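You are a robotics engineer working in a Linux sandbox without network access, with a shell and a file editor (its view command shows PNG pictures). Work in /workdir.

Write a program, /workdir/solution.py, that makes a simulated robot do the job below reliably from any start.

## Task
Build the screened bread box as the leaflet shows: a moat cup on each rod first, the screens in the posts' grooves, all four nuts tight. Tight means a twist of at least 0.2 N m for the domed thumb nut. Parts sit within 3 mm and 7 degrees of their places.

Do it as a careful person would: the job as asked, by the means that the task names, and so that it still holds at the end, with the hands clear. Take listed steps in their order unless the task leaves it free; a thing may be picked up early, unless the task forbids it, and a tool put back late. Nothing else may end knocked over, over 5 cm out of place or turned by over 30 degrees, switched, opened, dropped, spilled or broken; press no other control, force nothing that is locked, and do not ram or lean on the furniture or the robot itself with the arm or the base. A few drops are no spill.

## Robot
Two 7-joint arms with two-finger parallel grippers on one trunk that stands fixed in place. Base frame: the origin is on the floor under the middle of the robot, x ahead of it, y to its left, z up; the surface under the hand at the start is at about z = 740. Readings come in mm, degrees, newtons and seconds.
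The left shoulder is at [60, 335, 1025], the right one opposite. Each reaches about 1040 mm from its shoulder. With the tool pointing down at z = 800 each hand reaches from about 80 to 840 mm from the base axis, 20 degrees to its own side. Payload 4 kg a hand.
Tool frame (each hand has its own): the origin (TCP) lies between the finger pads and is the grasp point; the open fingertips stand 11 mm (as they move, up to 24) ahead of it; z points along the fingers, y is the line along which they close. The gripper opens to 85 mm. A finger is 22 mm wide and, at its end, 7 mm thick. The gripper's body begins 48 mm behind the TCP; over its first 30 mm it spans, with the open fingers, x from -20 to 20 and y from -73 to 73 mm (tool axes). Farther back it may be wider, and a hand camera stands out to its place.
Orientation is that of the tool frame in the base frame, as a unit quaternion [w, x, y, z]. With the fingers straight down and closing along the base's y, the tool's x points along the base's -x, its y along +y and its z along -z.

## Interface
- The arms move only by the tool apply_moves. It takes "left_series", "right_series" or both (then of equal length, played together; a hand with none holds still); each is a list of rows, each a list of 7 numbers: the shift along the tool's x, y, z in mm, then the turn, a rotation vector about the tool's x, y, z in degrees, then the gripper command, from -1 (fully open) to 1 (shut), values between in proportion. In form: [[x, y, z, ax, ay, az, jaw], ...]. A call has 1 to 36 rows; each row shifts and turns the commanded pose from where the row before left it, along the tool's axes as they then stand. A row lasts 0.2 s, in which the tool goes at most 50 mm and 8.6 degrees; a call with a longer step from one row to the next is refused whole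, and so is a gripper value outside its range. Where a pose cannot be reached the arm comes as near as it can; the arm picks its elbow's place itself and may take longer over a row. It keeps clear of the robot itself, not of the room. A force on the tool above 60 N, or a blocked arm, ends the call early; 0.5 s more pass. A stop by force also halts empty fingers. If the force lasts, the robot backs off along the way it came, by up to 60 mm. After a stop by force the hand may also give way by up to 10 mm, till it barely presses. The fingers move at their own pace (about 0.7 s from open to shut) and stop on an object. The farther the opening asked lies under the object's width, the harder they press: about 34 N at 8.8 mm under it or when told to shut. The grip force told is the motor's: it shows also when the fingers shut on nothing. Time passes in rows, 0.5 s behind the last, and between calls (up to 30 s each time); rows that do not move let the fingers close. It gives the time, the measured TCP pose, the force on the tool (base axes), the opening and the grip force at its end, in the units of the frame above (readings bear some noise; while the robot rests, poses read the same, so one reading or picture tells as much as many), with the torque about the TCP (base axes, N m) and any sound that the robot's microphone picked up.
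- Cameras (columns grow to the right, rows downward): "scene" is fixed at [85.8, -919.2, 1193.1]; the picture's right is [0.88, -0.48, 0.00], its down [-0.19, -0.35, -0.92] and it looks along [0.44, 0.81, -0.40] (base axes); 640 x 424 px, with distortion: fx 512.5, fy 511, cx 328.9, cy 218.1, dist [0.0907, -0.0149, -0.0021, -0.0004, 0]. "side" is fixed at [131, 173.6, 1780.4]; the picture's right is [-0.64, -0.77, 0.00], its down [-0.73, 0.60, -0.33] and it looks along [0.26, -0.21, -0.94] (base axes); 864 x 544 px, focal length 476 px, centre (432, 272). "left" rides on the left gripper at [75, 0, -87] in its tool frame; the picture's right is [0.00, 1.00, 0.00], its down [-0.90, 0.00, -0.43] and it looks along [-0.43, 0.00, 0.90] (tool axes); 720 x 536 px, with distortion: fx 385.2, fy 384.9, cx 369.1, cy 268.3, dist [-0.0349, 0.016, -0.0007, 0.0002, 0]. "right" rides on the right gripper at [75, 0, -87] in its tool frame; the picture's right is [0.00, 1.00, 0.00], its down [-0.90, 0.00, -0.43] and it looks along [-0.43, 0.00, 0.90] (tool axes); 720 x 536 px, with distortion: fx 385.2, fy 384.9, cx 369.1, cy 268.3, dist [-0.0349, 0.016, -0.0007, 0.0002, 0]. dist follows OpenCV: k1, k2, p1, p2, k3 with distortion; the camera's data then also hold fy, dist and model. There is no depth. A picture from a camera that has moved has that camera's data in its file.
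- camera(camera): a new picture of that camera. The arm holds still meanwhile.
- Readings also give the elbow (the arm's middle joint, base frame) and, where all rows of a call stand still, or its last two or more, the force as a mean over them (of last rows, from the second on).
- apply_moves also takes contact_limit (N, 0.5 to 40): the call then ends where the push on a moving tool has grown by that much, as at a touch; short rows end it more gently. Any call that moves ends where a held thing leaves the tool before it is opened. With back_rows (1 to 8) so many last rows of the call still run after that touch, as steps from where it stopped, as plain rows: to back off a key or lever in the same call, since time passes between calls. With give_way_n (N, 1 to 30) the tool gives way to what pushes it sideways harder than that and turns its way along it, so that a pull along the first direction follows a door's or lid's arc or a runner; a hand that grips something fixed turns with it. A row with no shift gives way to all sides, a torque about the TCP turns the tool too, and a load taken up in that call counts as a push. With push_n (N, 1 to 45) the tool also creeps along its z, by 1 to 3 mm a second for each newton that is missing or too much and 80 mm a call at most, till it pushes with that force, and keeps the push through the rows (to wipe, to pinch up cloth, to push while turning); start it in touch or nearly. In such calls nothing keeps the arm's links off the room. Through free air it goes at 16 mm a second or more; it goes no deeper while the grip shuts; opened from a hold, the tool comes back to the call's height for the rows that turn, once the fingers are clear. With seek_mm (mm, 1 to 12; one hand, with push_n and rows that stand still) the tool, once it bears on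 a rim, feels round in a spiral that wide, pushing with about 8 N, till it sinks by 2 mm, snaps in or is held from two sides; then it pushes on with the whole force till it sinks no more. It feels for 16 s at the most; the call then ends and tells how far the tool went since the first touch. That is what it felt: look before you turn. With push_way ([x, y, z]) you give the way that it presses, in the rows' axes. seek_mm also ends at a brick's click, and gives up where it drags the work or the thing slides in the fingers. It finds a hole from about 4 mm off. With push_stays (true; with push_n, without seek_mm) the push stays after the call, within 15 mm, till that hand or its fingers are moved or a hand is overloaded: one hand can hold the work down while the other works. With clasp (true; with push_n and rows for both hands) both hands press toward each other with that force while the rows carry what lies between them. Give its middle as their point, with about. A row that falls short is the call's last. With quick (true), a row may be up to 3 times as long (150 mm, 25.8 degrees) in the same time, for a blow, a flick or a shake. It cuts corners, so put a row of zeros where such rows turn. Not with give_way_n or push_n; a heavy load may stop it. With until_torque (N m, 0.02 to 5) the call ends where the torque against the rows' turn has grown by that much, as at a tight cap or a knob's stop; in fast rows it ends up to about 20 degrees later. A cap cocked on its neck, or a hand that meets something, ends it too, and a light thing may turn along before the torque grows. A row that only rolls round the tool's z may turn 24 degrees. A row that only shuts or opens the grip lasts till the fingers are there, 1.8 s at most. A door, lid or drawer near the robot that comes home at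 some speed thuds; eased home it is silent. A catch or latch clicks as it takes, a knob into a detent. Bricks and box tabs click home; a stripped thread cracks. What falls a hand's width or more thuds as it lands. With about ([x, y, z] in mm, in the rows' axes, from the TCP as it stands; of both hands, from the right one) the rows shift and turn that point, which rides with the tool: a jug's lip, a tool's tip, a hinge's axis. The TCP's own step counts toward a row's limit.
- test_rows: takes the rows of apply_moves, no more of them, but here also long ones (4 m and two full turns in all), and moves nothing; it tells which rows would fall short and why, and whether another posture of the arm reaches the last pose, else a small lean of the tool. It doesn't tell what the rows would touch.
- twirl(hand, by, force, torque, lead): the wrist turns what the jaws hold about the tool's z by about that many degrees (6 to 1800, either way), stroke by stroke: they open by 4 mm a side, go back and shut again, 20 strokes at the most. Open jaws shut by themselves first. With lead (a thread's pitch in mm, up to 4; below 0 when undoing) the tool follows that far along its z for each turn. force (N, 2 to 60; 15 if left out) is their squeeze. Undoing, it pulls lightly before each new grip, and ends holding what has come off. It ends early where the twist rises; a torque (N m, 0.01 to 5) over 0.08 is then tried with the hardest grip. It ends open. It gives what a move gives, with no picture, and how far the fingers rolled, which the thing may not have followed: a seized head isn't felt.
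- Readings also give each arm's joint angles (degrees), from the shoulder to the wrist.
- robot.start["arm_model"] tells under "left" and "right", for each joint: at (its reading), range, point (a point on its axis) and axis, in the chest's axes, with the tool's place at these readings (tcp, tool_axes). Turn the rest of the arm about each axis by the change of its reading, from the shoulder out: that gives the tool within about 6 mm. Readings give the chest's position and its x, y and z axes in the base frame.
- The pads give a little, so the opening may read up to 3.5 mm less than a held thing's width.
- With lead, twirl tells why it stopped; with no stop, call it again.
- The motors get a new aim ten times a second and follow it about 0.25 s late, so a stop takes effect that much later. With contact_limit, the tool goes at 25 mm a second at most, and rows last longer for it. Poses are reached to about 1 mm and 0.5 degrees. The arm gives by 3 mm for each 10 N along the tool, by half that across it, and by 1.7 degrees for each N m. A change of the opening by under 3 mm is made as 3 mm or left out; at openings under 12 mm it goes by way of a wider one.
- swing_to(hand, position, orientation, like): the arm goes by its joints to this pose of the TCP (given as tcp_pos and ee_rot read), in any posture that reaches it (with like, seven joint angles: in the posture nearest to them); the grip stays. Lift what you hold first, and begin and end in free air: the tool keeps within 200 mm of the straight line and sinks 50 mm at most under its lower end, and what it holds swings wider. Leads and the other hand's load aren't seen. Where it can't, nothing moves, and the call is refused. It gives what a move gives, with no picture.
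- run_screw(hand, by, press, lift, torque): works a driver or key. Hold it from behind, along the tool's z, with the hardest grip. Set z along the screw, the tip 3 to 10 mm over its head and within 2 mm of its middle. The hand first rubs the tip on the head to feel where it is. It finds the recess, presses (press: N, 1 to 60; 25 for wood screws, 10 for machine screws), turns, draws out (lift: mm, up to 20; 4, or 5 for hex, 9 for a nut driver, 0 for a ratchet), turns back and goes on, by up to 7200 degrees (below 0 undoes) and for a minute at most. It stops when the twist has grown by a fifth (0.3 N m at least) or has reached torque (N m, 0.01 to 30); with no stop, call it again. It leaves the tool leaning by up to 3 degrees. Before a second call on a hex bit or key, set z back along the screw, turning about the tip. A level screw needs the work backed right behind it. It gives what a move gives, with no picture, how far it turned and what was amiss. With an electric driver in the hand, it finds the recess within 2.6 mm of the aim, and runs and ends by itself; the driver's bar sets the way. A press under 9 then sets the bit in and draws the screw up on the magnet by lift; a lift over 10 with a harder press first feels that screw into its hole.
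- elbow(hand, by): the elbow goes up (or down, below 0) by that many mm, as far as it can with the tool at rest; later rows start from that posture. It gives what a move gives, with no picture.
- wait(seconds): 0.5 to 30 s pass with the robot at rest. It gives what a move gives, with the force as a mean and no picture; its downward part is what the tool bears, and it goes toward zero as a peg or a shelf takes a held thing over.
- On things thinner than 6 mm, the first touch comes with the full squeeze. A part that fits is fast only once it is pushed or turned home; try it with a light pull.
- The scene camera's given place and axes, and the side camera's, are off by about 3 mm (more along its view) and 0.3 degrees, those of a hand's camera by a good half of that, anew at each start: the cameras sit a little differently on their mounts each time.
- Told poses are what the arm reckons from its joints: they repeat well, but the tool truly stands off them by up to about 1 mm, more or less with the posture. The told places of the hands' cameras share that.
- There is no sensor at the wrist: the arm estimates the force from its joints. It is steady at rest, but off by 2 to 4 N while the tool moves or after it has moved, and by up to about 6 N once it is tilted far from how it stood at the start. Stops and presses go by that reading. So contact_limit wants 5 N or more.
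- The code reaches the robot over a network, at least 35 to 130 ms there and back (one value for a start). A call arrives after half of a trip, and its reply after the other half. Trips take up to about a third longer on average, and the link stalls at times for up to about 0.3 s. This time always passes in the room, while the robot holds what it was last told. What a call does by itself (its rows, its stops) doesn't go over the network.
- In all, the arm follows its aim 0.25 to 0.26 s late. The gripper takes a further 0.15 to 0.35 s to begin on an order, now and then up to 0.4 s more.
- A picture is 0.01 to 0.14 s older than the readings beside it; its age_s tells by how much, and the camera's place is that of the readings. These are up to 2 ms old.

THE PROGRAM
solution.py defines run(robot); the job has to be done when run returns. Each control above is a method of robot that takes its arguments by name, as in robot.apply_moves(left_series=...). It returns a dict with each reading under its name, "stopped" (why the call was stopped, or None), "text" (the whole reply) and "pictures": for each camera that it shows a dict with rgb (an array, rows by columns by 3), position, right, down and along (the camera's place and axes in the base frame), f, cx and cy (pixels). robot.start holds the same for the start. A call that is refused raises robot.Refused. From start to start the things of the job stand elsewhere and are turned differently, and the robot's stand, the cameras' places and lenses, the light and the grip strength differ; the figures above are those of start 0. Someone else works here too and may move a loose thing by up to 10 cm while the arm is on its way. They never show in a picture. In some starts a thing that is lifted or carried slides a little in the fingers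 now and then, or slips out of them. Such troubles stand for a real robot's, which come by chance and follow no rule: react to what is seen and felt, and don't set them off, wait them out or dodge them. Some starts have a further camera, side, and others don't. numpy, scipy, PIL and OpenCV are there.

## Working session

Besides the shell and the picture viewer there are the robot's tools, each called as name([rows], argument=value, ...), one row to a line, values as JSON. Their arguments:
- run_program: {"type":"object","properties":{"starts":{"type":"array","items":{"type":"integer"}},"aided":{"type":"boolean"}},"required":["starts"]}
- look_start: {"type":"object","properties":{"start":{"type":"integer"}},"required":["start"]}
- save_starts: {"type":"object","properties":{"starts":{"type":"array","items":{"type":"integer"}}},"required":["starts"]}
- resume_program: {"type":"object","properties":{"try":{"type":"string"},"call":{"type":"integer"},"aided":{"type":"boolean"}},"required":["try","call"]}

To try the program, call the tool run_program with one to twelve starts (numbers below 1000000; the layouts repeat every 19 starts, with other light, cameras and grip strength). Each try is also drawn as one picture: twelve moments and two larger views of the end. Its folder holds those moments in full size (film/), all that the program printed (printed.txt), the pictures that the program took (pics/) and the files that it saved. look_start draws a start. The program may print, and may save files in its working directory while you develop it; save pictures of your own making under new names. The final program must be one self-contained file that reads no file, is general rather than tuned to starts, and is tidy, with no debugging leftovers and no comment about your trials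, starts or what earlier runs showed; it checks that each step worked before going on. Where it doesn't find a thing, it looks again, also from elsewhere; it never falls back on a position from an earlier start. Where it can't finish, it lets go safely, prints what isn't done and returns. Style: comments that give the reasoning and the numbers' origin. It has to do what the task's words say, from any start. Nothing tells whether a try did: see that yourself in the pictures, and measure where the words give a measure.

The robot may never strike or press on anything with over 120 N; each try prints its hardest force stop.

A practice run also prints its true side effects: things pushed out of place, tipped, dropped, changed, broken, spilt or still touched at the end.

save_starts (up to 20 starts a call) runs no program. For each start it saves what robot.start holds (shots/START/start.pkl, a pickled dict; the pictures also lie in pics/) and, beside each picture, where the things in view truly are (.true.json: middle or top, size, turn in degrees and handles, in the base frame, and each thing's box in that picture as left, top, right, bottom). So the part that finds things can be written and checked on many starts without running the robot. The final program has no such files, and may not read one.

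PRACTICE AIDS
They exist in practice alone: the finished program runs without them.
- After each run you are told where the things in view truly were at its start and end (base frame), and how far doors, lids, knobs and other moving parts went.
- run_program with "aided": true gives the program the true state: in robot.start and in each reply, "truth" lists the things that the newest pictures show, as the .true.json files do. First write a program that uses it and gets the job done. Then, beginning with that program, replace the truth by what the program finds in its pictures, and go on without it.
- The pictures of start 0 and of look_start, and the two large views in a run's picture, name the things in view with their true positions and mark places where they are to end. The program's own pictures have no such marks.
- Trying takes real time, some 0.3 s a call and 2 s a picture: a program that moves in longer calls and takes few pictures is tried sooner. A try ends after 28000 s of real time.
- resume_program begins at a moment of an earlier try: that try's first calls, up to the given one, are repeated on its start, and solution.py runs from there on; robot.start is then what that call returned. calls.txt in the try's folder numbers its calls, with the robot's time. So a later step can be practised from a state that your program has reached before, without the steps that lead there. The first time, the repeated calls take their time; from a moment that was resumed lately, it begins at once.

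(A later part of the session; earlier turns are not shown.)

```bash
cd /workdir; cat src/f_plan.py
```

```text
# ------------------------------------------------------------------ planning

SWING_GAP = 12       # the least room for a swing, whose path is known only roughly


def raised(pose, z):
    return at_height(pose, max(pose[2, 3], z))


def along(poses, mm, degrees):
    return [poses[0]] + [pose for a, b in zip(poses, poses[1:]) for pose in steps(a, b, mm, degrees)]


# A route is a list of (tool pose, opening). These are the routes for a grip and a pose of its part.

def taking(grip, pose):
    route = [(pose @ tool, opening) for tool, opening in grip.take]
    return [(raised(route[0][0], HIGH), route[0][1]), *route, (raised(pose, OVER_RODS) @ grip.hold, SHUT)]


def leaving(grip, pose):
    route = [(pose @ tool, opening) for tool, opening in grip.leave]
    return [*route, (raised(route[-1][0], HIGH), route[-1][1])]


def placing(grip, pose, short=0.0):
    return [(over @ grip.hold, grip.width) for over in (raised(pose, OVER_RODS), shift(z=short) @ pose)] \
        + leaving(grip, pose)


def giving(grip, pose):
    return [(pose @ grip.hold, 36), (pose @ grip.hold @ shift(z=-60), 36)]


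def receiving(grip, pose):
    """It begins with a look from above, since a hand at the board's level sees only its edge."""
    at, back = giving(grip, pose)
    return [(shift(z=70) @ back[0], 36), back, at]


def carrying(start, end, long_way):
    """Poses from start to end at the height of the higher one, turning the short way round or the long."""
    first, last = raised(start, end[2, 3]), raised(end, start[2, 3])
    change = difference(last, first)
    if long_way:
        change[3:] -= 360 * unit(change[3:])
    return [start] + [nudged(first, change * k / 6) for k in range(7)] + [end]


def room(route, obstacles):
    """The least gap of the hand along a route. The fingers have to work close to things, so 5 mm
    are added to theirs, and the table (the first obstacle) is left out."""
    least = np.inf
    for (a, _), (b, opening) in zip(route, route[1:]):
        boxes = placed(along([a, b], 20, 15), hand_boxes(opening))
        least = min(least, clearance(boxes[:, :4], obstacles[1:], 20).min() + 5,
                    clearance(boxes[:, 4:], obstacles, 20).min())
    return least


def strain(arm, poses):
    """A quick guess at how awkward poses are: by how far the wrist, 310 mm behind the TCP, is out
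    of its easy range from the shoulder or over on the other arm's side, and by how far the hand
    points back at the shoulder."""
    poses = np.array(poses)
    wrist = poses[:, :3, 3] - 310 * poses[:, :3, 2]
    reach, across = wrist - arm.chain.points[1], np.maximum(30 - arm.side * wrist[:, 1], 0)
    distance = np.linalg.norm(reach, axis=1)
    backward = -(unit(reach) * poses[:, :3, 2]).sum(1)
    return (np.maximum(abs(distance - 540) - 130, 0) / 6 + across / 25 + np.maximum(backward - 0.3, 0) * 30).max()


def swing_room(arm, start, end, obstacles):
    joints = np.linspace(start, end, int(abs(end - start).max() / 2) + 2)
    hand = placed(arm.chain.forward(joints)[0], hand_boxes(arm.opening))
    return min(clearance(hand, obstacles).min(), clearance(arm.chain.links(joints), obstacles).min())


def posture_for(arm, poses, obstacles):
    """The posture at the first pose, open to a swing from home, from which the arm gets through
    all the poses best, and the degrees that it then has to spare."""
    joints = arm.chain.postures(poses[0])
    if len(joints):
        trace, ease = arm.chain.follow(joints, along(poses, 40, 8))
        for k in np.argsort(-np.minimum(ease, 30) + abs(joints - arm.joints).max(1) / 40)[:5]:
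            if ease[k] > 0 and clearance(arm.chain.links(trace[::2, k]), obstacles).min() > 10 \
                    and swing_room(arm, HOME, joints[k], obstacles) > SWING_GAP:
                return joints[k], ease[k]
    return None, -np.inf


# A part's way has one leg, or several where it is handed over. An end of a leg has the hand's
# route, the part's pose, and the obstacles. spin is the share of that pose which only tells
# apart turns that look alike.
End = collections.namedtuple('End', 'route pose obstacles spin part seat cost', defaults=(np.eye(4), None, None, 0))
Leg = collections.namedtuple('Leg', 'arm grip origin goal long_way joints worth')


def plan_leg(arms, grips, origins, goals, doubts):
    """The best leg from one of the origins to one of the goals, or None. doubts counts the
    troubles that each arm has had with each grip."""
    def options(grip, ends):
        for end in ends:
            route = end.route(grip, end.pose)
            poses = [pose for pose, _ in route]
            costs = {arm: strain(arm, poses) for arm in arms}
            gap = room(route, end.obstacles) if min(costs.values()) < 25 else 0
            if gap > 2:
                yield end, poses, {arm: cost + end.cost + 10 - min(gap, 15) / 1.5 for arm, cost in costs.items()}

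    ranked = []
    for grip in grips:
        takes = list(options(grip, origins))
        places = takes and list(options(grip, goals))
        for (origin, take, take_cost), (goal, place, place_cost) in itertools.product(takes, places):
            angle = np.degrees(np.arccos(np.clip((np.sum(take[-1][:3, :3] * place[0][:3, :3]) - 1) / 2, -1, 1)))
            for arm, long_way in itertools.product(arms, {False, angle > 110 and tilt_of(goal.pose) < 1}):
                cost = grip.cost + 5 * doubts[arm, grip] + take_cost[arm] + place_cost[arm]
                ranked.append((cost + abs(360 * long_way - angle) / 40, (arm, grip, origin, goal, long_way), take, place))
    ranked.sort(key=lambda entry: entry[0])

    known = {}

    def reachable(arm, poses):
        if (arm, id(poses)) not in known:
            joints = arm.chain.postures(poses[0])
            known[arm, id(poses)] = clearance(placed(poses, BODY), arm.other.parked).min() > 0 \
                and len(joints) and arm.chain.follow(joints, along(poses, 40, 8))[1].max() > 3
        return known[arm, id(poses)]

    best, tries = None, collections.Counter()
    for cost, choice, take, place in ranked:
        arm, grip, origin, goal, long_way = choice
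        keys = (arm, id(take)), (arm, id(place))
        if best and 5 - cost < best.worth or tries.total() > 400:
            break
        # Few tries with each take and each place leave time for quite other ways.
        if max(tries[key] for key in keys) >= 3 or not (reachable(arm, take) and reachable(arm, place)):
            continue
        tries.update(keys)
        carry, load = carrying(take[-1], place[0], long_way), origin.part.shape.boxes
        gaps = clearance(placed(along(carry, 30, 10) @ inv(grip.hold), load), goal.obstacles)
        if room([(pose, grip.width) for pose in carry], goal.obstacles) < 8 or gaps.min() < min(8, *gaps[[0, -1]]) - 1:
            continue
        around = np.concatenate([origin.obstacles, placed(origin.pose, load), arm.other.parked])
        joints, ease = posture_for(arm, take + carry + place, around)
        worth = min(ease, 15) / 3 - cost
        if ease > 3 and (best is None or worth > best.worth):
            best = Leg(*choice, joints, worth)
    return best


def station(yaw):
    """Where a board is handed over: above all else, and far enough out for the two wrists, which
    are nearer to the shoulders when the hands meet at a right angle than when they face each other."""
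    return upright((760 if yaw % 90 else 600, 0, 1140), yaw)


def after_giving(leg):
    """The origins for the other hand, which takes the part over at the end of a leg."""
    arm, grip, part = leg.arm, leg.grip, leg.origin.part
    take, hold = [pose for pose, _ in leg.origin.route(grip, leg.origin.pose)], leg.goal.pose @ grip.hold
    trace, _ = arm.chain.follow(leg.joints[None], along(take + carrying(take[-1], hold, leg.long_way), 40, 8))
    obstacles = np.concatenate([leg.goal.obstacles, placed(hold, hand_boxes(36)), arm.chain.links(trace[-1])[0]])
    return [End(receiving, leg.goal.pose @ spin, obstacles, spin, part) for spin in part.shape.spins]


def plan_way(arms, step, origins, goals, doubts):
    """The fewest legs that bring a part to a seat, or None. A level hand cannot turn a board by
    a quarter, so a board may pass from hand to hand, once or twice."""
    stations = [[End(giving, station(yaw) @ spin, goals[0].obstacles) for spin in step.shape.spins]
                for yaw in range(0, step.shape.period, 45) if step in BOARDS]
    fronts = [([], [arm], origins) for arm in arms] if stations else [([], arms, origins)]
    for handovers in range(3):
        ways = [legs + [plan_leg(hands, step.grips, ends, goals, doubts)] for legs, hands, ends in fronts]
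        ways = [legs for legs in ways if legs[-1]]
        if ways or handovers == 2:
            return max(ways, key=lambda legs: sum(leg.worth for leg in legs), default=None)
        onward = [(legs, plan_leg(hands, step.grips, ends, meeting, doubts))
                  for legs, hands, ends in fronts for meeting in stations]
        fronts = [(legs + [leg], [leg.arm.other], after_giving(leg)) for legs, leg in onward if leg]


STROKE_ROW = 7.2     # degrees; a row may turn by 8.6


def stroking(pose, grip, sweep):
    """The hand's poses in one stroke that turns a part clockwise."""
    return [pose @ turn(Z, -angle) @ grip.hold for angle in np.arange(0, sweep + 1, STROKE_ROW)]


def plan_strokes(arms, pose, grips, spins, sweeps, obstacles, doubts):
    """The arm and its posture, and the grip, spin and sweep for turning a seated part, or None."""
    ranked = []
    for grip, spin, sweep in itertools.product(grips, spins, sweeps):
        poses = stroking(pose @ spin, grip, sweep)
        poses = [raised(poses[0], HIGH + 10), *poses[:-1:5], *poses[::-5]]
        gap = room([(pose, grip.opening) for pose in poses], obstacles)
        ranked += [(grip.cost * 2 + 5 * doubts[arm, grip] + strain(arm, poses) - min(gap, 15) / 1.5 - sweep / 12,
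                    poses, arm, (grip, spin, sweep)) for arm in arms if gap > 3]
    found = []
    for cost, poses, arm, stroke in sorted(ranked, key=lambda entry: entry[0])[:80]:
        joints, ease = posture_for(arm, poses, np.concatenate([obstacles, arm.other.parked]))
        if ease > 4 and clearance(placed(poses, BODY), arm.other.parked).min() > 0:
            found.append((min(ease, 20) / 2 - cost, (arm, joints, *stroke)))
        if len(found) == 8:
            break
    return max(found, key=lambda entry: entry[0])[1] if found else None


def viewpoint(helper, points, blind, elevations, screening, obstacles):
    """A posture from which the helper's camera sees the points well, and sees them across the
    directions blind, along which other views tell little."""
    middle, ranked = points.mean(0), []
    size = np.linalg.norm(points - middle, axis=1).max()
    for bearing, elevation, extra in itertools.product(range(0, 360, 15), elevations, (0, 70)):
        # The camera looks 25.5 degrees off the tool. The points go 10 degrees off the picture's
        # middle, away from the fingers.
        tool = downward(bearing, 90 - elevation - 15.5)
        sight = turn(Z, bearing)[:3, :3] @ (np.cos(np.radians(elevation)), 0, -np.sin(np.radians(elevation)))
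        eye = middle - sight * (190 + size + extra)
        tool = shift(*eye) @ tool @ shift(*-CAMERA[:3, 3])
        cost = strain(helper, [tool])
        if cost < 16 and clearance(placed([tool], hand_boxes(FULL_OPENING)), obstacles)[0] > 30:
            shown = 1 - hidden(eye, points, screening).mean()
            ranked.append((shown * np.prod(1 - (blind @ sight) ** 2) - extra / 500 - cost / 50, tool))
    for _, tool in sorted(ranked, key=lambda entry: -entry[0])[:25]:
        joints, _ = posture_for(helper, [tool], obstacles)
        if joints is not None:
            return joints
    return None
```

```bash
cd /workdir; sed -n 1,400p src/g_job.py
```

```text
# ------------------------------------------------------------------ the job

TABLE_BOX = box((190, 1000), (-1400, 700), (TABLE - 40, TABLE - 3))
# Camera places (x, y, z) and the tool's bearing and lean for a look over the left half of the
# table; those for the right half are their mirror images. Later looks are from a little aside.
SURVEY = [(340, 330, 1150, 0, -18), (360, 60, 1150, 0, -18), (450, 20, 1120, 80, 0),
          (560, 60, 1160, 170, -25), (560, 330, 1160, 180, -25), (500, 400, 1120, 260, 0)]
SURVEY_SHIFTS = (0, 0), (30, 60), (-20, -30)
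WORK_AREA = (500, 0), (280, 600)         # its middle, and how far it reaches from there
LEVELS = {PLINTH: [PLINTH_TOP], FLOOR: [8], ROOF: [8, 14]}   # the heights of their flat tops
HOVER = 5                                # a part is lined up this far over where it may catch


def slips(part):
    """Poses in the hand that a search might not get to from where a part was last seen. A tall
    part may have slid far down, a board may sag, and a touch at its end tips a screen."""
    poses = [part.link.expected @ shift(z=-sink) for sink in np.arange(8, part.shape.height / 3, 8)]
    if part.shape.flat:
        pads, axis = shift(z=12), X / 2 if part.shape in (FLOOR, ROOF) else Y
        poses += [pads @ turn(axis, angle) @ inv(pads) @ part.link.pose for angle in (-16, -8, 8, 16)]
    return poses


class Scene:
    """What is known of the things on the table, and the looking and getting about that it takes."""

    def __init__(self, robot):
        state = dict(robot.start)
        self.arms = left, right = [Arm(robot, name, state) for name in ('left', 'right')]
        left.other, right.other = right, left
        self.fixtures, self.plinth, self.things = {'table': [TABLE_BOX], 'robot': [TRUNK, NECK]}, None, []
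        self.spots = None                # where there is table to set a part down on
        self.survey_shifts = itertools.cycle(SURVEY_SHIFTS)

    def built(self):
        return [self.plinth] + [thing for thing in self.things if thing.carrier is self.plinth]

    def doubtful(self):
        return [thing for thing in self.built()[1:] if thing.seat is None]

    def loose(self, shape=None):
        return [thing for thing in self.things
                if thing.carrier is None and thing is not self.plinth and shape in (None, thing.shape)]

    def obstacles(self, *without):
        return np.concatenate([*self.fixtures.values(), solid(thing for thing in self.things if thing not in without)])

    # -------------------------------------------------------------- getting about

    def swing_room(self, arm, joints):
        return swing_room(arm, arm.joints, joints, np.concatenate([self.obstacles(), arm.other.boxes()]))

    def park(self, arm):
        if abs(arm.joints - HOME).max() < 8:
            return
        for _ in range(3):
            if self.swing_room(arm, HOME) > SWING_GAP:
                break
            arm.move(shift(-15, 20 * arm.side, 40) @ arm.aim)
        arm.swing(HOME)

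    def park_both(self):
        for arm in sorted(self.arms, key=lambda arm: -self.swing_room(arm, HOME)):
            self.park(arm)

    def travel(self, arm, joints):
        """Takes one arm to a posture, and the other one out of its way."""
        if self.swing_room(arm.other, HOME) < SWING_GAP:
            self.park(arm)
        self.park(arm.other)
        if self.swing_room(arm, joints) < SWING_GAP:
            self.park(arm)
        arm.swing(joints)

    def draw_in(self):
        """Lifts both hands over whatever may be on the table, before any of it has been seen."""
        for arm in self.arms:
            x, y, z = arm.aim[:3, 3]
            drawn = shift(min(480 - x, 0), arm.side * max(200 - arm.side * y, 0), max(1080 - z, 0))
            arm.move(raised(arm.aim, 1030), drawn @ arm.aim)

    # -------------------------------------------------------------- looking

    def look_around(self):
        shots, (dx, dy) = [], next(self.survey_shifts)
        for arm in self.arms:
            tools = [shift(x + dx, arm.side * (y + dy), z) @ downward(arm.side * yaw, lean) @ shift(*-CAMERA[:3, 3])
                     for x, y, z, yaw, lean in SURVEY]
            joints, _ = posture_for(arm, tools, self.obstacles())
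            if joints is None:
                raise Trouble(f'the {arm.name} arm finds no way to look over the table')
            self.travel(arm, joints)
            for tool in tools:
                arm.move(tool)
                shots.append(arm.look())
        return shots

    def find_plinth(self, shots):
        """Once a board hides the plinth from above, that board shows where it has got to."""
        boards = [thing for thing in self.things if thing.seat is not None and thing.shape in (FLOOR, ROOF)]
        shape, foot = (boards[-1].shape, boards[-1].pose[2, 3]) if boards else (PLINTH, TABLE)
        # It looks the same from both sides. Its front is the side toward the robot, or the right.
        front = yaw_of(self.plinth.pose) if self.plinth else -135
        guesses = [upright((*found.pose[:2, 3], TABLE), front + wrap(yaw_of(found.pose) - front, 180))
                   for found in find(shape, foot, shots, [], *WORK_AREA)]
        if guesses and not self.plinth:
            self.plinth = Thing(PLINTH, guesses.pop(), sliding(PLINTH, 5, 2))
        elif self.plinth:
            relocate(self.plinth.link, self.built(), shots, [], sliding(PLINTH, 5, 2), guesses)
            settle(self.plinth, 5)
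        if not self.plinth or evidence(sightings(self.built(), shots, [], 3)) < 0:
            raise Trouble('the plinth is not to be seen')

    def find_doubtful(self, shots):
        """A part that was left to the plinth in some trouble is on its seat, stuck over it, or gone."""
        for part in self.doubtful():
            link, rises = part.link, np.arange(8, TABLE + ROD_TIP + 8 - part.pose[2, 3], 8)
            relocate(link, [part], shots, self.things, link.spread, [shift(z=rise) @ link.pose for rise in rises])
            link.expected = link.pose
            note('doubtful', self, shots, part, match=round(agreement(sightings([part], shots, self.things, 3)), 2))
            if agreement(sightings([part], shots, self.things, 3)) < 1.5 * part.shape.chance:
                self.things.remove(part)

    def note_fixtures(self, shots):
        """The stands, the risers under the boards and the rack of the screens, as first seen."""
        self.fixtures.setdefault('stands', stands(shots, self.plinth))
        for board in self.loose(FLOOR) + self.loose(ROOF):
            self.fixtures.setdefault(board.shape.name, placed(at_height(board.pose, TABLE), [box(66, 60, (0, 20))]))
        screens = self.loose(LONG_SCREEN) + self.loose(SHORT_SCREEN)
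        if len(screens) == 4:
            x, y, _ = np.mean([screen.pose[:3, 3] for screen in screens], 0)
            rack = upright((x, y, TABLE), yaw_of(screens[0].pose))
            self.fixtures.setdefault('rack', placed(rack, [box(57, 71, (0, 45))]))

    def find_parts(self, step, foot, shots, middle, reach):
        shapes = [POST, FALLEN_POST] if step is POSTS else [step.shape]
        for shape in shapes:
            missing = len(step.seats) - sum(thing.shape in shapes for thing in self.things)
            # The rack and the risers have bars of the same wood as a post.
            bars = [self.fixtures.get(name, ()) for name in ('rack', FLOOR.name, ROOF.name) if shape is FALLEN_POST]
            self.things += find(shape, foot, shots, self.things, middle, reach, missing, filter(len, bars))

    def survey(self):
        """Finds the plinth and the parts that are not fitted. Returns whether all were found."""
        shots = self.look_around()
        self.find_plinth(shots)
        self.things = self.built()
        self.find_doubtful(shots)
        # The big things come first: they tell how the cameras sit, and they hide small ones.
        for step in BOARDS:
            self.find_parts(step, step.foot, shots, *WORK_AREA)
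        fit(self.things, shots, blurs=(4, 2.5, 1.5, 1))
        for step in *SCREENS, POSTS, CUPS, NUTS:
            self.find_parts(step, step.foot, shots, *WORK_AREA)
        # A small part that is not on the table may have dropped onto the plinth or a board.
        for support, step in itertools.product(list(self.things), (POSTS, CUPS, NUTS)):
            for level in LEVELS.get(support.shape, ()):
                self.find_parts(step, support.pose[2, 3] + level, shots, support.pose[:2, 3], 120)
        fit(self.things, shots, blurs=(1.5, 1))
        for thing in self.loose():
            tell_apart(thing, shots, self.things)
        for thing in [self.plinth] + self.loose():
            settle(thing, 0.5)
        for arm in self.arms:        # a dozen pictures have told six times better how the camera sits
            arm.mount = Link(arm.mount.pose, MOUNT_SPREAD / 6)
        self.note_fixtures(shots)
        self.spots = table_spots(shots, self.plinth)
        note('survey', self, shots)
        return len(self.things) == 1 + sum(len(step.seats) for step in LEAFLET)

    def check_loose(self, part, arm):
        """Measures a part on the table from close by; it and its neighbours have to be where they were."""
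        shots = [arm.look()]
        if part.shape is POST:
            tell_apart(part, shots, self.things)
        else:
            search(part.link, [part], shots, self.things, sliding(part.shape, 2, 10 if part.shape is NUT else 3))
        settle(part, 2)
        seen = fit(self.things, shots)
        note('close', self, shots, part, near=[(s.thing.shape.name[:4], s.count, round(agreement([s]), 2)) for s in seen])
        if evidence(seen, part) < 0:
            raise Trouble(f'the {part.shape.name} is not where it was')
        for each in seen:        # right before the lens, even half a mm would spoil the match
            if each.count > 80 and each.pixels_per_mm < 4 and agreement([each]) < each.thing.shape.chance / 2:
                raise Trouble(f'a {each.thing.shape.name} is no longer where it was')

    def measure(self, part, eyes, with_box=True, earlier=()):
        """Measures a held or fitted part against what is built so far, with the cameras of the
        arms in eyes and any earlier shots. Returns whether it was seen."""
        if part.carrier in self.arms and not part.carrier.holds:
            raise Trouble(f'the {part.shape.name} has slipped out of the fingers')
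        shots, built = [*earlier, *(arm.look() for arm in eyes)], self.built() if with_box else []
        for thing in built:
            if thing.seat is not None and thing is not part:
                thing.reseat()
        if with_box:         # the plinth is loose, and any touch may have nudged it
            relocate(self.plinth.link, built, shots, self.things, sliding(PLINTH, 2.5, 1.2))
            for shot in shots:
                search(shot.links[0], built, [shot], self.things, TOOL_SPREAD)
            settle(self.plinth, 1.5)
        relocate(part.link, [part], shots, self.things, part.link.spread, slips(part) if part.carrier in self.arms else [])
        if part.shape is POST and part.carrier is self.plinth and part.seat is None:
            tell_apart(part, shots, self.things)
            part.link.expected = part.link.pose
        seen = fit(list(dict.fromkeys([part, *built])), shots, self.things, (2, 1.2, 0.8))
        settle(self.plinth, 0.5)
        note('measure', self, shots, part, match=[(s.count, round(agreement([s]), 2)) for s in seen if s.thing is part],
             built=[round(agreement([s for s in seen if s.thing is not part and s.shot is shot]), 2) for shot in shots])
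        if with_box and evidence([each for each in seen if each.thing is not part]) < 0:
            raise Trouble('the plinth is not where it was')
        # A hand sees the flat part that it holds edge on, which fits many a wrong pose. So a view
        # that shows much of such a part has to bear it out by itself.
        broad = [each for each in seen if each.thing is part and each.count > 150 and part.shape.flat]
        return evidence(seen, part) > 0 and all(agreement([each]) > 1.2 * part.shape.chance for each in broad)


class Insertion:
    """Gets the part that a hand holds over the plinth down onto its seat, and lets it go."""

    def __init__(self, job, step, leg):
        self.job, self.step, self.arm, self.grip, self.part = job, step, leg.arm, leg.grip, leg.origin.part
        self.seat, self.eyes = step.seats[leg.goal.seat] @ leg.goal.spin, [leg.arm]

    def target(self, height):
        """Where the part belongs while it is height over its seat."""
        pose = self.job.plinth.pose @ self.seat
        if self.step in SCREENS:
            # Posts have play on their rods, so the grooves are taken as they were measured.
            grooves = [moved(post.pose, np.array(groove)) for post in self.job.seated[POSTS].values()
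                       for groove in ((8, 0, 105), (0, 8, 105))]
            a, b = (min(grooves, key=lambda groove: np.linalg.norm(groove - moved(pose, np.array([end, 0, 105]))))
                    for end in np.array([-1, 1]) * self.part.shape.patch[1])
            pose = frame((a + b) / 2 - 105 * Z, b - a, Z)
        if self.part.shape.round:
            pose = frame(pose[:3, 3], self.part.pose[:3, 0], Z)
        return shift(z=height) @ pose

    @property
    def height(self):
        return self.part.pose[2, 3] - self.target(0)[2, 3]

    def aim_at(self, height, change=np.eye(4)):
        return self.arm.aim_for(self.target(height) @ change @ inv(self.part.link.pose))

    def measure(self):
        if not self.job.measure(self.part, self.eyes):
            raise Trouble(f'the {self.part.shape.name} is not to be seen in the hand')

    def watch(self, tried):
        """Brings the free hand's camera to where it sees the part go in, and not along a line of
        sight that was tried before."""
        job, arm, part, seat = self.job, self.arm, self.part, self.target(0)
        poses = along([arm.aim] + [pose for pose, _ in placing(self.grip, seat, self.step.short)], 40, 20)
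        trace, _ = arm.chain.follow(arm.joints[None], poses)
        obstacles = np.concatenate([job.obstacles(), *placed(poses, hand_boxes(40)), *arm.chain.links(trace[:, 0])])
        hover, edges = self.target(self.step.entry + HOVER), part.shape.edges[::7, 0]
        screening = np.concatenate([solid(job.built()[1:]), arm.boxes(), placed(seat @ self.grip.hold, hand_boxes(20))])
        points = np.concatenate([moved(hover, edges), moved(seat, edges)])
        if self.step in BOARDS:              # a board hides the plinth from above
            points = np.concatenate([moved(hover @ shift(z=part.shape.height), edges),
                                     moved(job.plinth.pose, PLINTH.edges[::9, 0])])
            screening = np.concatenate([screening, placed(hover, part.shape.boxes)])
        # The working hand's camera tells little along its own sight, and it sees a screen edge on.
        blind = [seat[:3, 0]] * 2 if self.step in SCREENS else [unit((part.pose - arm.aim @ CAMERA)[:3, 3])]
        job.park(arm.other)
        joints = viewpoint(arm.other, points, np.array(blind + tried), self.step.elevations, screening, obstacles)
        self.eyes = [arm]
        if joints is None:
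            note('no viewpoint')
        if joints is not None:
            arm.other.swing(joints)
            self.eyes.append(arm.other)
            tried.append(unit(points.mean(0) - (arm.other.aim @ CAMERA)[:3, 3]))

    @property
    def miss(self):
        """The farthest that any of the part's edges lies off its place, sideways."""
        points = self.part.shape.edges[:, 0]
        return np.linalg.norm((moved(self.part.pose, points) - moved(self.target(0), points))[:, :2], axis=1).max()

    def hover(self, height):
        arm, goal = self.arm, self.aim_at(height + HOVER)
        arm.go(raised(arm.aim, goal[2, 3] + 3), shift(z=3) @ goal, goal, mm=5, degrees=2, contact_limit=15)
        self.measure()
        note('line', miss=difference(self.part.pose, self.target(height + HOVER)).round(2), offset=round(self.miss, 2))

    def line_up(self):
        """Returns whether the part has come to hover over its seat. A screen passes the rods by
        only 4 mm, so one that is nearly that far off is first set right over their tips."""
        for _ in range(3):
            if self.step in SCREENS and self.miss > 3:
                self.hover(ROD_TIP - POST_SEAT)
            self.hover(self.step.entry)
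            if self.miss < 1.1:
                break
        return self.miss < 3

    def wiggle(self):
        """Rubs a big part round on whatever has caught it, by about the play that it has to find.
        The robot's own seeking pushes so hard that the part would tip in the fingers."""
        middle, start = self.part.pose, self.arm.aim
        poses = [middle @ upright(min(0.5 + k / 18, 1.4) * turn(Z, 50 * k)[:3, 0], 0.45 * np.sin(k / 2.5))
                 @ inv(middle) @ start for k in range(30)]
        self.arm.move(*poses, start)

    def enter(self):
        """Feels the part onto its rods or into its grooves, and returns whether it went. A rod is
        thinner for its last 12 mm, and the holes have about 0.8 mm of play where it widens."""
        arm, past = self.arm, max(self.step.entry - 18, self.step.short - 1)
        self.measure()
        for attempt in range(4):
            if not self.line_up():
                continue
            # A steady error in the measurement would spoil all tries alike, so later ones go round it.
            goal = shift(*0.8 * (attempt > 0) * turn(Z, 120 * attempt)[:3, 0]) @ self.aim_at(past)
            stopped = arm.move(at_height(goal, arm.aim[2, 3] - 3), goal, mm=2.5, contact_limit=6)
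            if stopped:          # the reading of the force is rough enough to stop a free move
                stopped = arm.move(goal, mm=2.5, contact_limit=6)
            self.measure()
            note('down', height=round(self.height, 1), stopped=stopped and stopped[:50], force=arm.state[arm.name + '_force'])
            if self.height > past + 3:
                if self.step in BOARDS + SCREENS:
                    self.wiggle()
                    arm.move(goal, mm=2.5, contact_limit=5)
                else:
                    arm.feel()
                self.measure()
                note('down', felt=round(self.height, 1))
            if self.height < past + 3:
                return True
        arm.go(raised(arm.aim, self.aim_at(self.step.entry + 20)[2, 3]), mm=6)
        return False

    def slide(self):
        """Lowers the part, now that rods or grooves guide it."""
        arm, short = self.arm, self.step.short
        for attempt in range(6):
            if self.height < short + 1.3:
                break
            change = np.eye(4)
            if self.step is POSTS:
                # The floor board's rim passes 0.5 mm from the post's two outer faces, so its foot
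                # is swung inward by 2 mm as it goes by there; later tries vary that.
                inward = turn(Z, 45 + 30 * (0, 1, -1)[attempt % 3])[:3, 0]
                change = shift(*inward * (2 + attempt / 5)) @ turn(np.cross(inward, Z), 0.9)
            if self.height > short + 20:
                arm.move(self.aim_at(short + 15), mm=4, contact_limit=12)
            stopped = arm.move(self.aim_at(short + 8, change), self.aim_at(short - 1, change), mm=2.5, degrees=0.5, contact_limit=8 + attempt)
            self.measure()
            note('down', slid=round(self.height, 1), stopped=stopped and stopped[:50], force=arm.state[arm.name + '_force'])
        if self.height > short + 1.3:
            raise Trouble(f'the {self.part.shape.name} catches {self.height:.0f} mm over its seat')
        if self.step is POSTS:        # back out toward the rim, which leaves the screens the most room
            arm.move(self.aim_at(0.5, shift(-0.3, -0.3)))

    def leave_to_plinth(self):
        """From now on the part counts as lying on the plinth, and is looked for at its seat."""
        pose = self.target(self.step.short * (self.step is NUTS))
        self.part.carrier, self.part.link = self.job.plinth, Link(inv(self.job.plinth.pose) @ pose, spread_of(2, 2))

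    def let_go(self):
        arm, seat = self.arm, shift(z=self.step.short * (self.step is NUTS)) @ self.job.plinth.pose @ self.seat
        slipped = shift(*(arm.link.pose - seat @ self.grip.hold)[:2, 3])
        route = [(arm.aim_for(slipped @ pose), opening) for pose, opening in leaving(self.grip, seat)]
        arm.grip(route[0][1])
        self.leave_to_plinth()
        arm.follow(route[1:-1], 12)
        arm.go(route[-1][0])

    def run(self):
        tried = []
        try:
            while True:
                self.watch(tried)
                if self.enter():
                    break
                if len(tried) == 3 or len(self.eyes) == 1:
                    raise Trouble(f'the {self.part.shape.name} does not go in')
            self.slide()
        except Trouble:
            if not self.arm.holds and self.height < self.step.entry + HOVER + 3:
                self.leave_to_plinth()       # it may well have slid down to its seat
            raise
        self.let_go()
        if not (self.job.measure(self.part, self.eyes) and self.job.confirm(self.step, self.part)):
            raise Trouble(f'the {self.part.shape.name} does not sit right')


class Job(Scene):
    def __init__(self, robot):
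        super().__init__(robot)
        self.seated = {step: {} for step in LEAFLET}     # step: {number of the seat: part}
        self.squared = []                                # posts found square with all screens in
        self.tight = set()                               # numbers of seats
        self.leg = None                                  # the one under way
        self.doubts = collections.Counter()
        self.lost_at = np.zeros(3)                       # where a part last slipped out
```

```bash
cd /workdir; sed -n 401,760p src/g_job.py
```

```text
    # -------------------------------------------------------------- handling

    def hold(self, leg):
        """From now on the part rides with the hand. The pads fix it across their faces, but it may
        slide and turn between them."""
        part, spread = leg.origin.part, spread_of((3, 0.7, 3), (1.5, 3, 1.5), leg.grip.hold)
        self.leg, part.carrier, part.link = leg, leg.arm, Link(inv(leg.grip.hold), spread)

    def take(self, leg, step=None):
        """Returns whether the part is in the hand; it is not if the close look upsets the plan."""
        self.leg, arm, grip, part = leg, leg.arm, leg.grip, leg.origin.part
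        note('way', what=part.shape.name, arm=arm.name, at=part.pose[:3, 3].round(), seat=leg.goal.seat, to=leg.goal.pose[:3, 3].round(), worth=round(leg.worth))
        self.travel(arm, leg.joints)
        pose, opening = taking(grip, leg.origin.pose)[1]
        arm.go(pose, opening=opening)
        if part.carrier is None:
            self.check_loose(part, arm)
        elif not self.measure(part, [arm]):
            self.things.remove(part)
            raise Trouble(f'the {part.shape.name} is not on the plinth')
        origin = leg.origin._replace(pose=part.pose @ leg.origin.spin)
        route = taking(grip, origin.pose)
        if part.carrier and self.confirm(step, part) or room(route, self.obstacles(part)) < 1 \
                or abs(wrap(yaw_of(origin.pose) - yaw_of(leg.origin.pose))) > 25:
            arm.go(raised(arm.aim, HIGH))
            return False
        route = [(arm.aim_for(pose), opening) for pose, opening in route[1:]]
        shut = [opening for _, opening in route].index(SHUT)
        arm.follow(route[:shut], 10)
        arm.grasp(part, leg.grip.width)
        self.hold(leg._replace(origin=origin if part.carrier is None else origin._replace(route=None)))
        arm.follow(route[shut + 1:-1], 10)
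        arm.go(shift(z=min(45, route[-1][0][2, 3] - arm.aim[2, 3])) @ arm.aim, mm=12)
        arm.go(route[-1][0], mm=25)
        return True

    def carry(self, leg):
        """Carries a part toward its goal, the higher the lower it is seen to hang in the fingers."""
        arm, part = leg.arm, leg.origin.part
        if not self.measure(part, [arm], with_box=False):
            raise Trouble(f'the {part.shape.name} is not to be seen in the hand')
        sunk = shift(z=max((arm.link.pose @ part.link.expected - part.pose)[2, 3], 0))
        note('sunk', mm=round(sunk[2, 3], 1))
        end = leg.goal.route(leg.grip, leg.goal.pose)[0][0]
        arm.go(*carrying(sunk @ arm.aim, sunk @ end, leg.long_way), mm=30)

    def take_over(self, leg):
        arm, giver, part = leg.arm, leg.arm.other, leg.origin.part
        note('way', what='over', arm=arm.name, worth=round(leg.worth))
        arm.swing(leg.joints)
        arm.grip(36)
        from_above = arm.look()
        arm.go(receiving(leg.grip, leg.origin.pose)[1][0])
        if not self.measure(part, self.arms, with_box=False, earlier=[from_above]):
            raise Trouble(f'the {part.shape.name} is not to be seen in the hand')
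        arm.follow([(arm.aim_for(pose), opening) for pose, opening in receiving(leg.grip, part.pose @ leg.origin.spin)[1:]], 8)
        arm.grasp(part, leg.grip.width)
        giver.grip(36)
        self.hold(leg)
        giver.follow([(giver.aim @ shift(z=-60), 36)], 10)
        self.park(giver)

    def put_down(self, leg, rest):
        """Lowers a part till it meets the table, lets go, and looks whether it rests as meant."""
        arm, part = leg.arm, leg.origin.part
        if not self.measure(part, [arm], with_box=False):
            raise Trouble(f'the {part.shape.name} is not to be seen in the hand')
        slipped = leg.goal.pose @ inv(part.link.pose) @ inv(leg.goal.pose @ leg.grip.hold)
        route = [(slipped @ pose, opening) for pose, opening in leaving(leg.grip, leg.goal.pose)]
        arm.go(shift(z=35) @ route[0][0], mm=20)
        for _ in range(2):               # the reading of the force is rough enough to stop a free move
            if arm.aim[2, 3] > route[0][0][2, 3] + 1.5:
                arm.move(shift(z=-1.5) @ route[0][0], mm=2.5, contact_limit=6)
        if arm.aim[2, 3] > route[0][0][2, 3] + 7:
            raise Trouble(f'the {part.shape.name} meets something over the table')
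        arm.grip(route[0][1])
        part.shape = POST if rest is STOOD_UP else part.shape
        part.carrier, part.link = None, Link(leg.goal.pose @ inv(rest), sliding(part.shape, 2, 5))
        arm.follow(route[1:-1], 12)
        self.check_loose(part, arm)
        arm.go(raised(arm.aim, HIGH))

    def put_back(self, leg):
        """Takes a part that is still in the hand back the way it came, and lets go of it there.
        Where there is no such way, it is lowered onto what is under it."""
        arm, route = leg.arm, taking(leg.grip, leg.origin.pose)
        if leg.origin.route is not taking:
            arm.move(at_height(arm.aim, HIGH - 100), mm=4, contact_limit=5)
            return
        arm.move(raised(arm.aim, route[-1][0][2, 3]), mm=6, contact_limit=20)
        self.park(arm.other)
        back = carrying(route[-1][0], leg.goal.route(leg.grip, leg.goal.pose)[0][0], leg.long_way)
        arm.go(*back[nearest(back, arm.aim)::-1], mm=30)
        for pose, opening in route[-2::-1]:
            arm.move(pose, opening=opening, mm=6, degrees=2, contact_limit=6)

    def free_hands(self):
        """Gets both hands empty, out of the work and parked, however things stand."""
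        leg, self.leg = self.leg, None
        for part in [thing for thing in self.things if thing.carrier in self.arms]:
            self.things.remove(part)
            self.lost_at = part.pose[:3, 3]
            if leg.arm.holds:
                self.put_back(leg)
        for arm in self.arms:
            if arm.aim[2, 3] < HIGH - 1 or arm.opening == SHUT:
                arm.grip(min(arm.width + 12, FULL_OPENING))
                arm.move(arm.aim @ shift(z=-45), mm=8, contact_limit=15)
                arm.move(raised(arm.aim, HIGH + 20), mm=15)
        self.park_both()

    # -------------------------------------------------------------- the steps

    def confirm(self, step, part):
        """Notes a part as seated if it was measured within the task's 3 mm and 7 degrees of a
        free seat. A nut is only stuck on its rod so far."""
        for number, seat in enumerate(step.seats):
            pose = inv(seat) @ part.link.pose
            turned = 0 if part.shape.round else abs(wrap(yaw_of(pose), part.shape.period))
            miss = pose[:3, 3] - Z * step.short * (step is NUTS)
            if number not in self.seated[step] and np.linalg.norm(miss) < 3 and np.hypot(turned, tilt_of(pose)) < 7:
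                note('seated', miss=miss.round(1), turned=round(turned, 1), tilt=round(tilt_of(pose), 1))
                self.seated[step][number] = part
                spins = [seat @ spin for spin in part.shape.spins]
                part.seat = part.link.pose if step is NUTS else spins[nearest(spins, part.link.pose)]
                part.reseat()
                return True
        return False

    def origins(self, parts, obstacles):
        """Of a fallen post, the end nearer to where it slipped out is taken to be its foot."""
        ends = [End(taking, part.pose @ spin, obstacles(part), spin, part) for part in parts for spin in part.shape.spins]
        return [end._replace(cost=10 * (end.part.shape is FALLEN_POST and (self.lost_at - end.pose[:3, 3]) @ end.pose[:3, 0] < 0))
                for end in ends]

    def way_to_seat(self, step, parts, obstacles):
        around = obstacles(*parts) if len(parts) == 1 else obstacles()
        goals = [End(functools.partial(placing, short=step.short), self.plinth.pose @ seat @ spin, around, spin, seat=number)
                 for number, seat in enumerate(step.seats) if number not in self.seated[step] for spin in step.shape.spins]
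        return plan_way(self.arms, step, self.origins(parts, obstacles), goals, self.doubts)

    def way_aside(self, parts, obstacles):
        """A leg that takes one of the parts to an open spot, and how it will rest there, or None."""
        around, spots = obstacles(), [shift(*spot) for spot in self.spots]
        costs = abs(self.spots[:, 1]) / 100 - clearance(placed(spots, [box(15, 15, (0, 100))]), around[1:], 100) / 10
        chosen = []
        for k in np.argsort(costs):      # the six most open ones that are well apart
            if len(chosen) < 6 and all(np.linalg.norm(self.spots[k] - self.spots[other]) > 70 for other in chosen):
                chosen.append(k)
        for grips, rest in SET_ASIDE.get(parts[0].shape, []):
            goals = [End(placing, spots[k] @ turn(Z, yaw) @ rest, around, cost=costs[k] - costs.min())
                     for k in chosen for yaw in range(0, 360, 45)]
            goals = [goal for goal in goals if clearance(placed([goal.pose], parts[0].shape.boxes), around[1:])[0] > 10]
            leg = plan_leg(self.arms, grips, self.origins(parts, obstacles), goals, self.doubts)
            if leg:
                return leg, rest
        return None

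    def set_aside(self, parts):
        """Returns whether there was a way to set one of the parts aside."""
        way = self.way_aside(parts, self.obstacles)
        if way and self.take(way[0]):
            self.carry(way[0])
            self.put_down(*way)
        return way is not None

    def clear_nuts(self):
        """Fetches the nuts that the finished box would put out of reach."""
        gone = [thing for thing in self.loose() if thing.shape is not NUT]
        walls = placed(self.plinth.pose, [box(105, 85, (FLOOR_SEAT, NUT_SEAT))])
        for nut in self.loose(NUT):
            if not self.way_to_seat(NUTS, [nut], lambda *parts: np.concatenate([self.obstacles(*gone, *parts), walls])):
                self.set_aside([nut])

    def make_way(self, step, parts):
        """Sets aside one of some parts that no hand can bring to its seat, or else a neighbour
        that is in the way."""
        if self.set_aside(parts):
            return
        near = [thing for thing in self.loose() if thing not in parts and thing.shape in SET_ASIDE]
        near.sort(key=lambda thing: np.linalg.norm(thing.pose[:3, 3] - parts[0].pose[:3, 3]) - thing.shape.height)

        def cleared(*without):
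            return self.obstacles(*without, *near[:3])

        helps = self.way_aside(parts, cleared) or parts[0].shape is step.shape and self.way_to_seat(step, parts, cleared)
        if not (helps and any(self.set_aside([thing]) for thing in near[:3])):
            raise Trouble(f'there is no way for a {parts[0].shape.name} to its seat')

    def fit_part(self, step):
        """A part that is on the plinth but not known to sit right comes first, a fallen one last."""
        doubtful = self.doubtful()
        if doubtful and self.confirm(step, doubtful[0]):
            return
        if doubtful and step is ROOFS:
            return self.rub_down(doubtful[0])
        if step in SCREENS and not doubtful:
            for post in self.seated[POSTS].values():
                if abs(post.turned) > 3.5:
                    self.square(post)
        parts = doubtful or self.loose(step.shape) or step is POSTS and self.loose(FALLEN_POST)
        if not parts:
            raise Trouble(f'no {step.shape.name} is to be seen')
        legs = parts[0].shape is step.shape and self.way_to_seat(step, parts, self.obstacles)
        if not legs:
            self.make_way(step, parts)
        elif self.take(legs[0], step):
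            self.carry(legs[0])
            for leg in legs[1:]:
                self.take_over(leg)
                self.carry(leg)
            Insertion(self, step, legs[-1]).run()

    def rub_down(self, roof):
        """A roof that is let go a mm aside hangs where the rods widen, with no room for a finger
        under it. So the fingertips press on it and feel round, and drag it along till it sinks."""
        plan = plan_strokes(self.arms, roof.pose, PRESSING, [np.eye(4)], [STROKE_ROW], self.obstacles(roof), self.doubts)
        if not plan:
            raise Trouble('no hand finds room to press the roof down')
        arm, joints, grip, _, _ = plan
        note('way', what='rub', arm=arm.name, grip=PRESSING.index(grip))
        self.doubts[arm, grip] += 1          # any further try presses elsewhere
        self.travel(arm, joints)
        above, touching = (roof.pose @ pose for pose, _ in grip.take[:2])
        arm.go(shift(z=15) @ touching, opening=SHUT, mm=15)
        arm.move(shift(z=-3) @ touching, mm=3, contact_limit=6)
        arm.feel()
        arm.go(shift(z=25) @ arm.aim, mm=10)
        arm.grip(FULL_OPENING)
        low = arm.look()
        arm.go(raised(above, HIGH + 50))
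        roof.link = Link(roof.link.pose, spread_of((1, 1, 5), (2, 2, 0.5)))
        if self.measure(roof, [arm], earlier=[low]):
            self.confirm(ROOFS, roof)

    def square(self, post):
        """A screen that goes in only half a mm aside turns its post by 4 degrees, and the task
        allows 7. So this looks at a seated post from close by, and turns it back."""
        plan = plan_strokes(self.arms, self.plinth.pose @ post.seat, CORNER_GRIPS, [turn(Z, STROKE_ROW)],
                            [2 * STROKE_ROW], self.obstacles(post), self.doubts)
        if not plan:
            return
        arm, joints, grip, _, _ = plan
        note('way', what='square', arm=arm.name, at=post.pose[:3, 3].round(), grip=CORNER_GRIPS.index(grip), turned=round(post.turned, 1))
        self.travel(arm, joints)
        for tries_left in 3, 2, 1, 0:
            arm.go(post.pose @ grip.take[0][0], opening=grip.opening, mm=15)
            post.reseat()
            post.link.spread = spread_of(0.3, (0.2, 0.2, 4))
            if not self.measure(post, [arm]):
                raise Trouble('a post is not to be seen on its rod')
            note('turned', by=round(post.turned, 1))
            if abs(post.turned) < 2 or not tries_left:
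                break
            start, end = (arm.aim_for(post.pose @ turn(Z, angle) @ grip.hold) for angle in (0, -post.turned))
            arm.follow([(start, grip.opening)], 10)
            arm.grasp(post, grip.width)
            arm.move(end, degrees=2)
            arm.grip(grip.opening)
            post.link.pose = post.seat
        arm.go(raised(arm.aim, HIGH))

    def screw_down(self, arm, nut, poses):
        """Turns the nut between the fingers stroke by stroke, with the hardest grip. The arm's
        reading of the twist is off by up to 0.25 N m now and then, so one stop says little and
        it takes four in a row. Weak fingers slip on a tight nut without any stop."""
        turns = stops = 0
        while stops < 4 and turns < NUTS.short / PITCH + 3:
            arm.grasp(nut, NUTS.grips[0].width)
            stopped = arm.move(*poses[1:], until_torque=1.5 * TIGHT)
            stops, reached = (stops + 1) * bool(stopped), nearest(poses, arm.aim)
            turns += reached * STROKE_ROW / 360
            arm.grip(36)
            note('stroke', turns=round(turns, 1), stops=stops, w=arm.width)
            arm.go(*poses[reached::-1])

    def tighten(self, number):
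        """A stroke turns the nut's star by whole points, so that the pads always meet it alike.
        It keeps the height of a nut 2 mm over its seat; the pads are long enough for all others."""
        nut, seat = self.seated[NUTS][number], NUTS.seats[number]

        def level():
            return upright((*nut.pose[:2, 3], TABLE + NUT_SEAT + 2), yaw_of(nut.pose))

        plan = plan_strokes(self.arms, level(), NUTS.grips, NUT.spins, (108, 72), self.obstacles(nut), self.doubts)
        if not plan:
            raise Trouble('no hand finds room to turn a nut')
        arm, joints, grip, spin, sweep = plan
        note('way', what='strokes', arm=arm.name, seat=number, grip=NUTS.grips.index(grip), sweep=sweep)

        def stroke():
            return [arm.aim_for(pose) for pose in stroking(level() @ spin, grip, sweep)]

        self.travel(arm, joints)
        arm.go(shift(z=45) @ stroke()[0], opening=grip.opening)
        nut.link = Link(nut.link.pose, spread_of(0.7, (1, 1, 5)))
        if not self.measure(nut, [arm]):
            raise Trouble('a nut is not to be seen on its rod')
        poses = stroke()
        arm.follow([(poses[0], grip.opening)], 10)
        # From now on the nut is looked for at any turn, and at any height on its thread.
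        nut.link = Link(shift(z=1.5) @ seat, spread_of((0.5, 0.5, 2.5), (0.5, 0.5, 10)))
        self.screw_down(arm, nut, poses)
        # The views from the two ends of a stroke together tell its height.
        arm.go(*poses[1:])
        first = arm.look()
        arm.go(*poses[-2::-1])
        seen = self.measure(nut, [arm], earlier=[first])
        arm.go(raised(arm.aim, HIGH))
        nut.seat, gap = nut.link.pose, (nut.link.pose - seat)[2, 3]
        note('nut', gap=round(gap, 2), seen=seen)
        if not seen or gap > 2.5:
            raise Trouble('a nut is not down on the roof')
        self.tight.add(number)

    def build(self):
        """Goes on from wherever the work stands."""
        for step in LEAFLET:
            if step is FLOORS and not self.seated[FLOORS]:
                self.clear_nuts()
            while step is ROOFS and len(self.squared) < 4:
                post = self.seated[POSTS][len(self.squared)]
                self.square(post)
                if abs(post.turned) > 6:
                    raise Trouble(f'a post is turned by {post.turned:.0f} degrees')
                self.squared.append(post)
            # Besides one round for each part there are some for a new plan or for setting one aside.
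            for _ in range(4 * len(step.seats)):
                if len(self.seated[step]) < len(step.seats):
                    self.fit_part(step)
            if len(self.seated[step]) < len(step.seats):
                raise Trouble(f'the {step.shape.name} step makes no headway')
        for number in 0, 2, 1, 3:        # crosswise, which keeps the roof level
            if number not in self.tight:
                self.tighten(number)

    def undone(self):
        missing = {step.shape.name: len(step.seats) - len(self.seated[step]) for step in LEAFLET}
        return [f'{count} x {name} to fit' for name, count in missing.items() if count] \
            + [f'{4 - len(self.tight)} x nut to tighten'] * (len(self.tight) < 4)


def run(robot):
    job = Job(robot)
    job.draw_in()
    for round_left in range(14, -1, -1):
        try:
            job.free_hands()
            if not (job.undone() and round_left):
                break
            if not job.survey():
                job.survey()
            job.build()
        except (Trouble, robot.Refused) as trouble:
            print(f'Trouble: {trouble}.')
            note('trouble', what=str(trouble)[:100])
            if job.leg:
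                job.doubts[job.leg.arm, job.leg.grip] += 1
    print('Not done: ' + ', '.join(job.undone()) if job.undone() else 'The bread box is built.')
```

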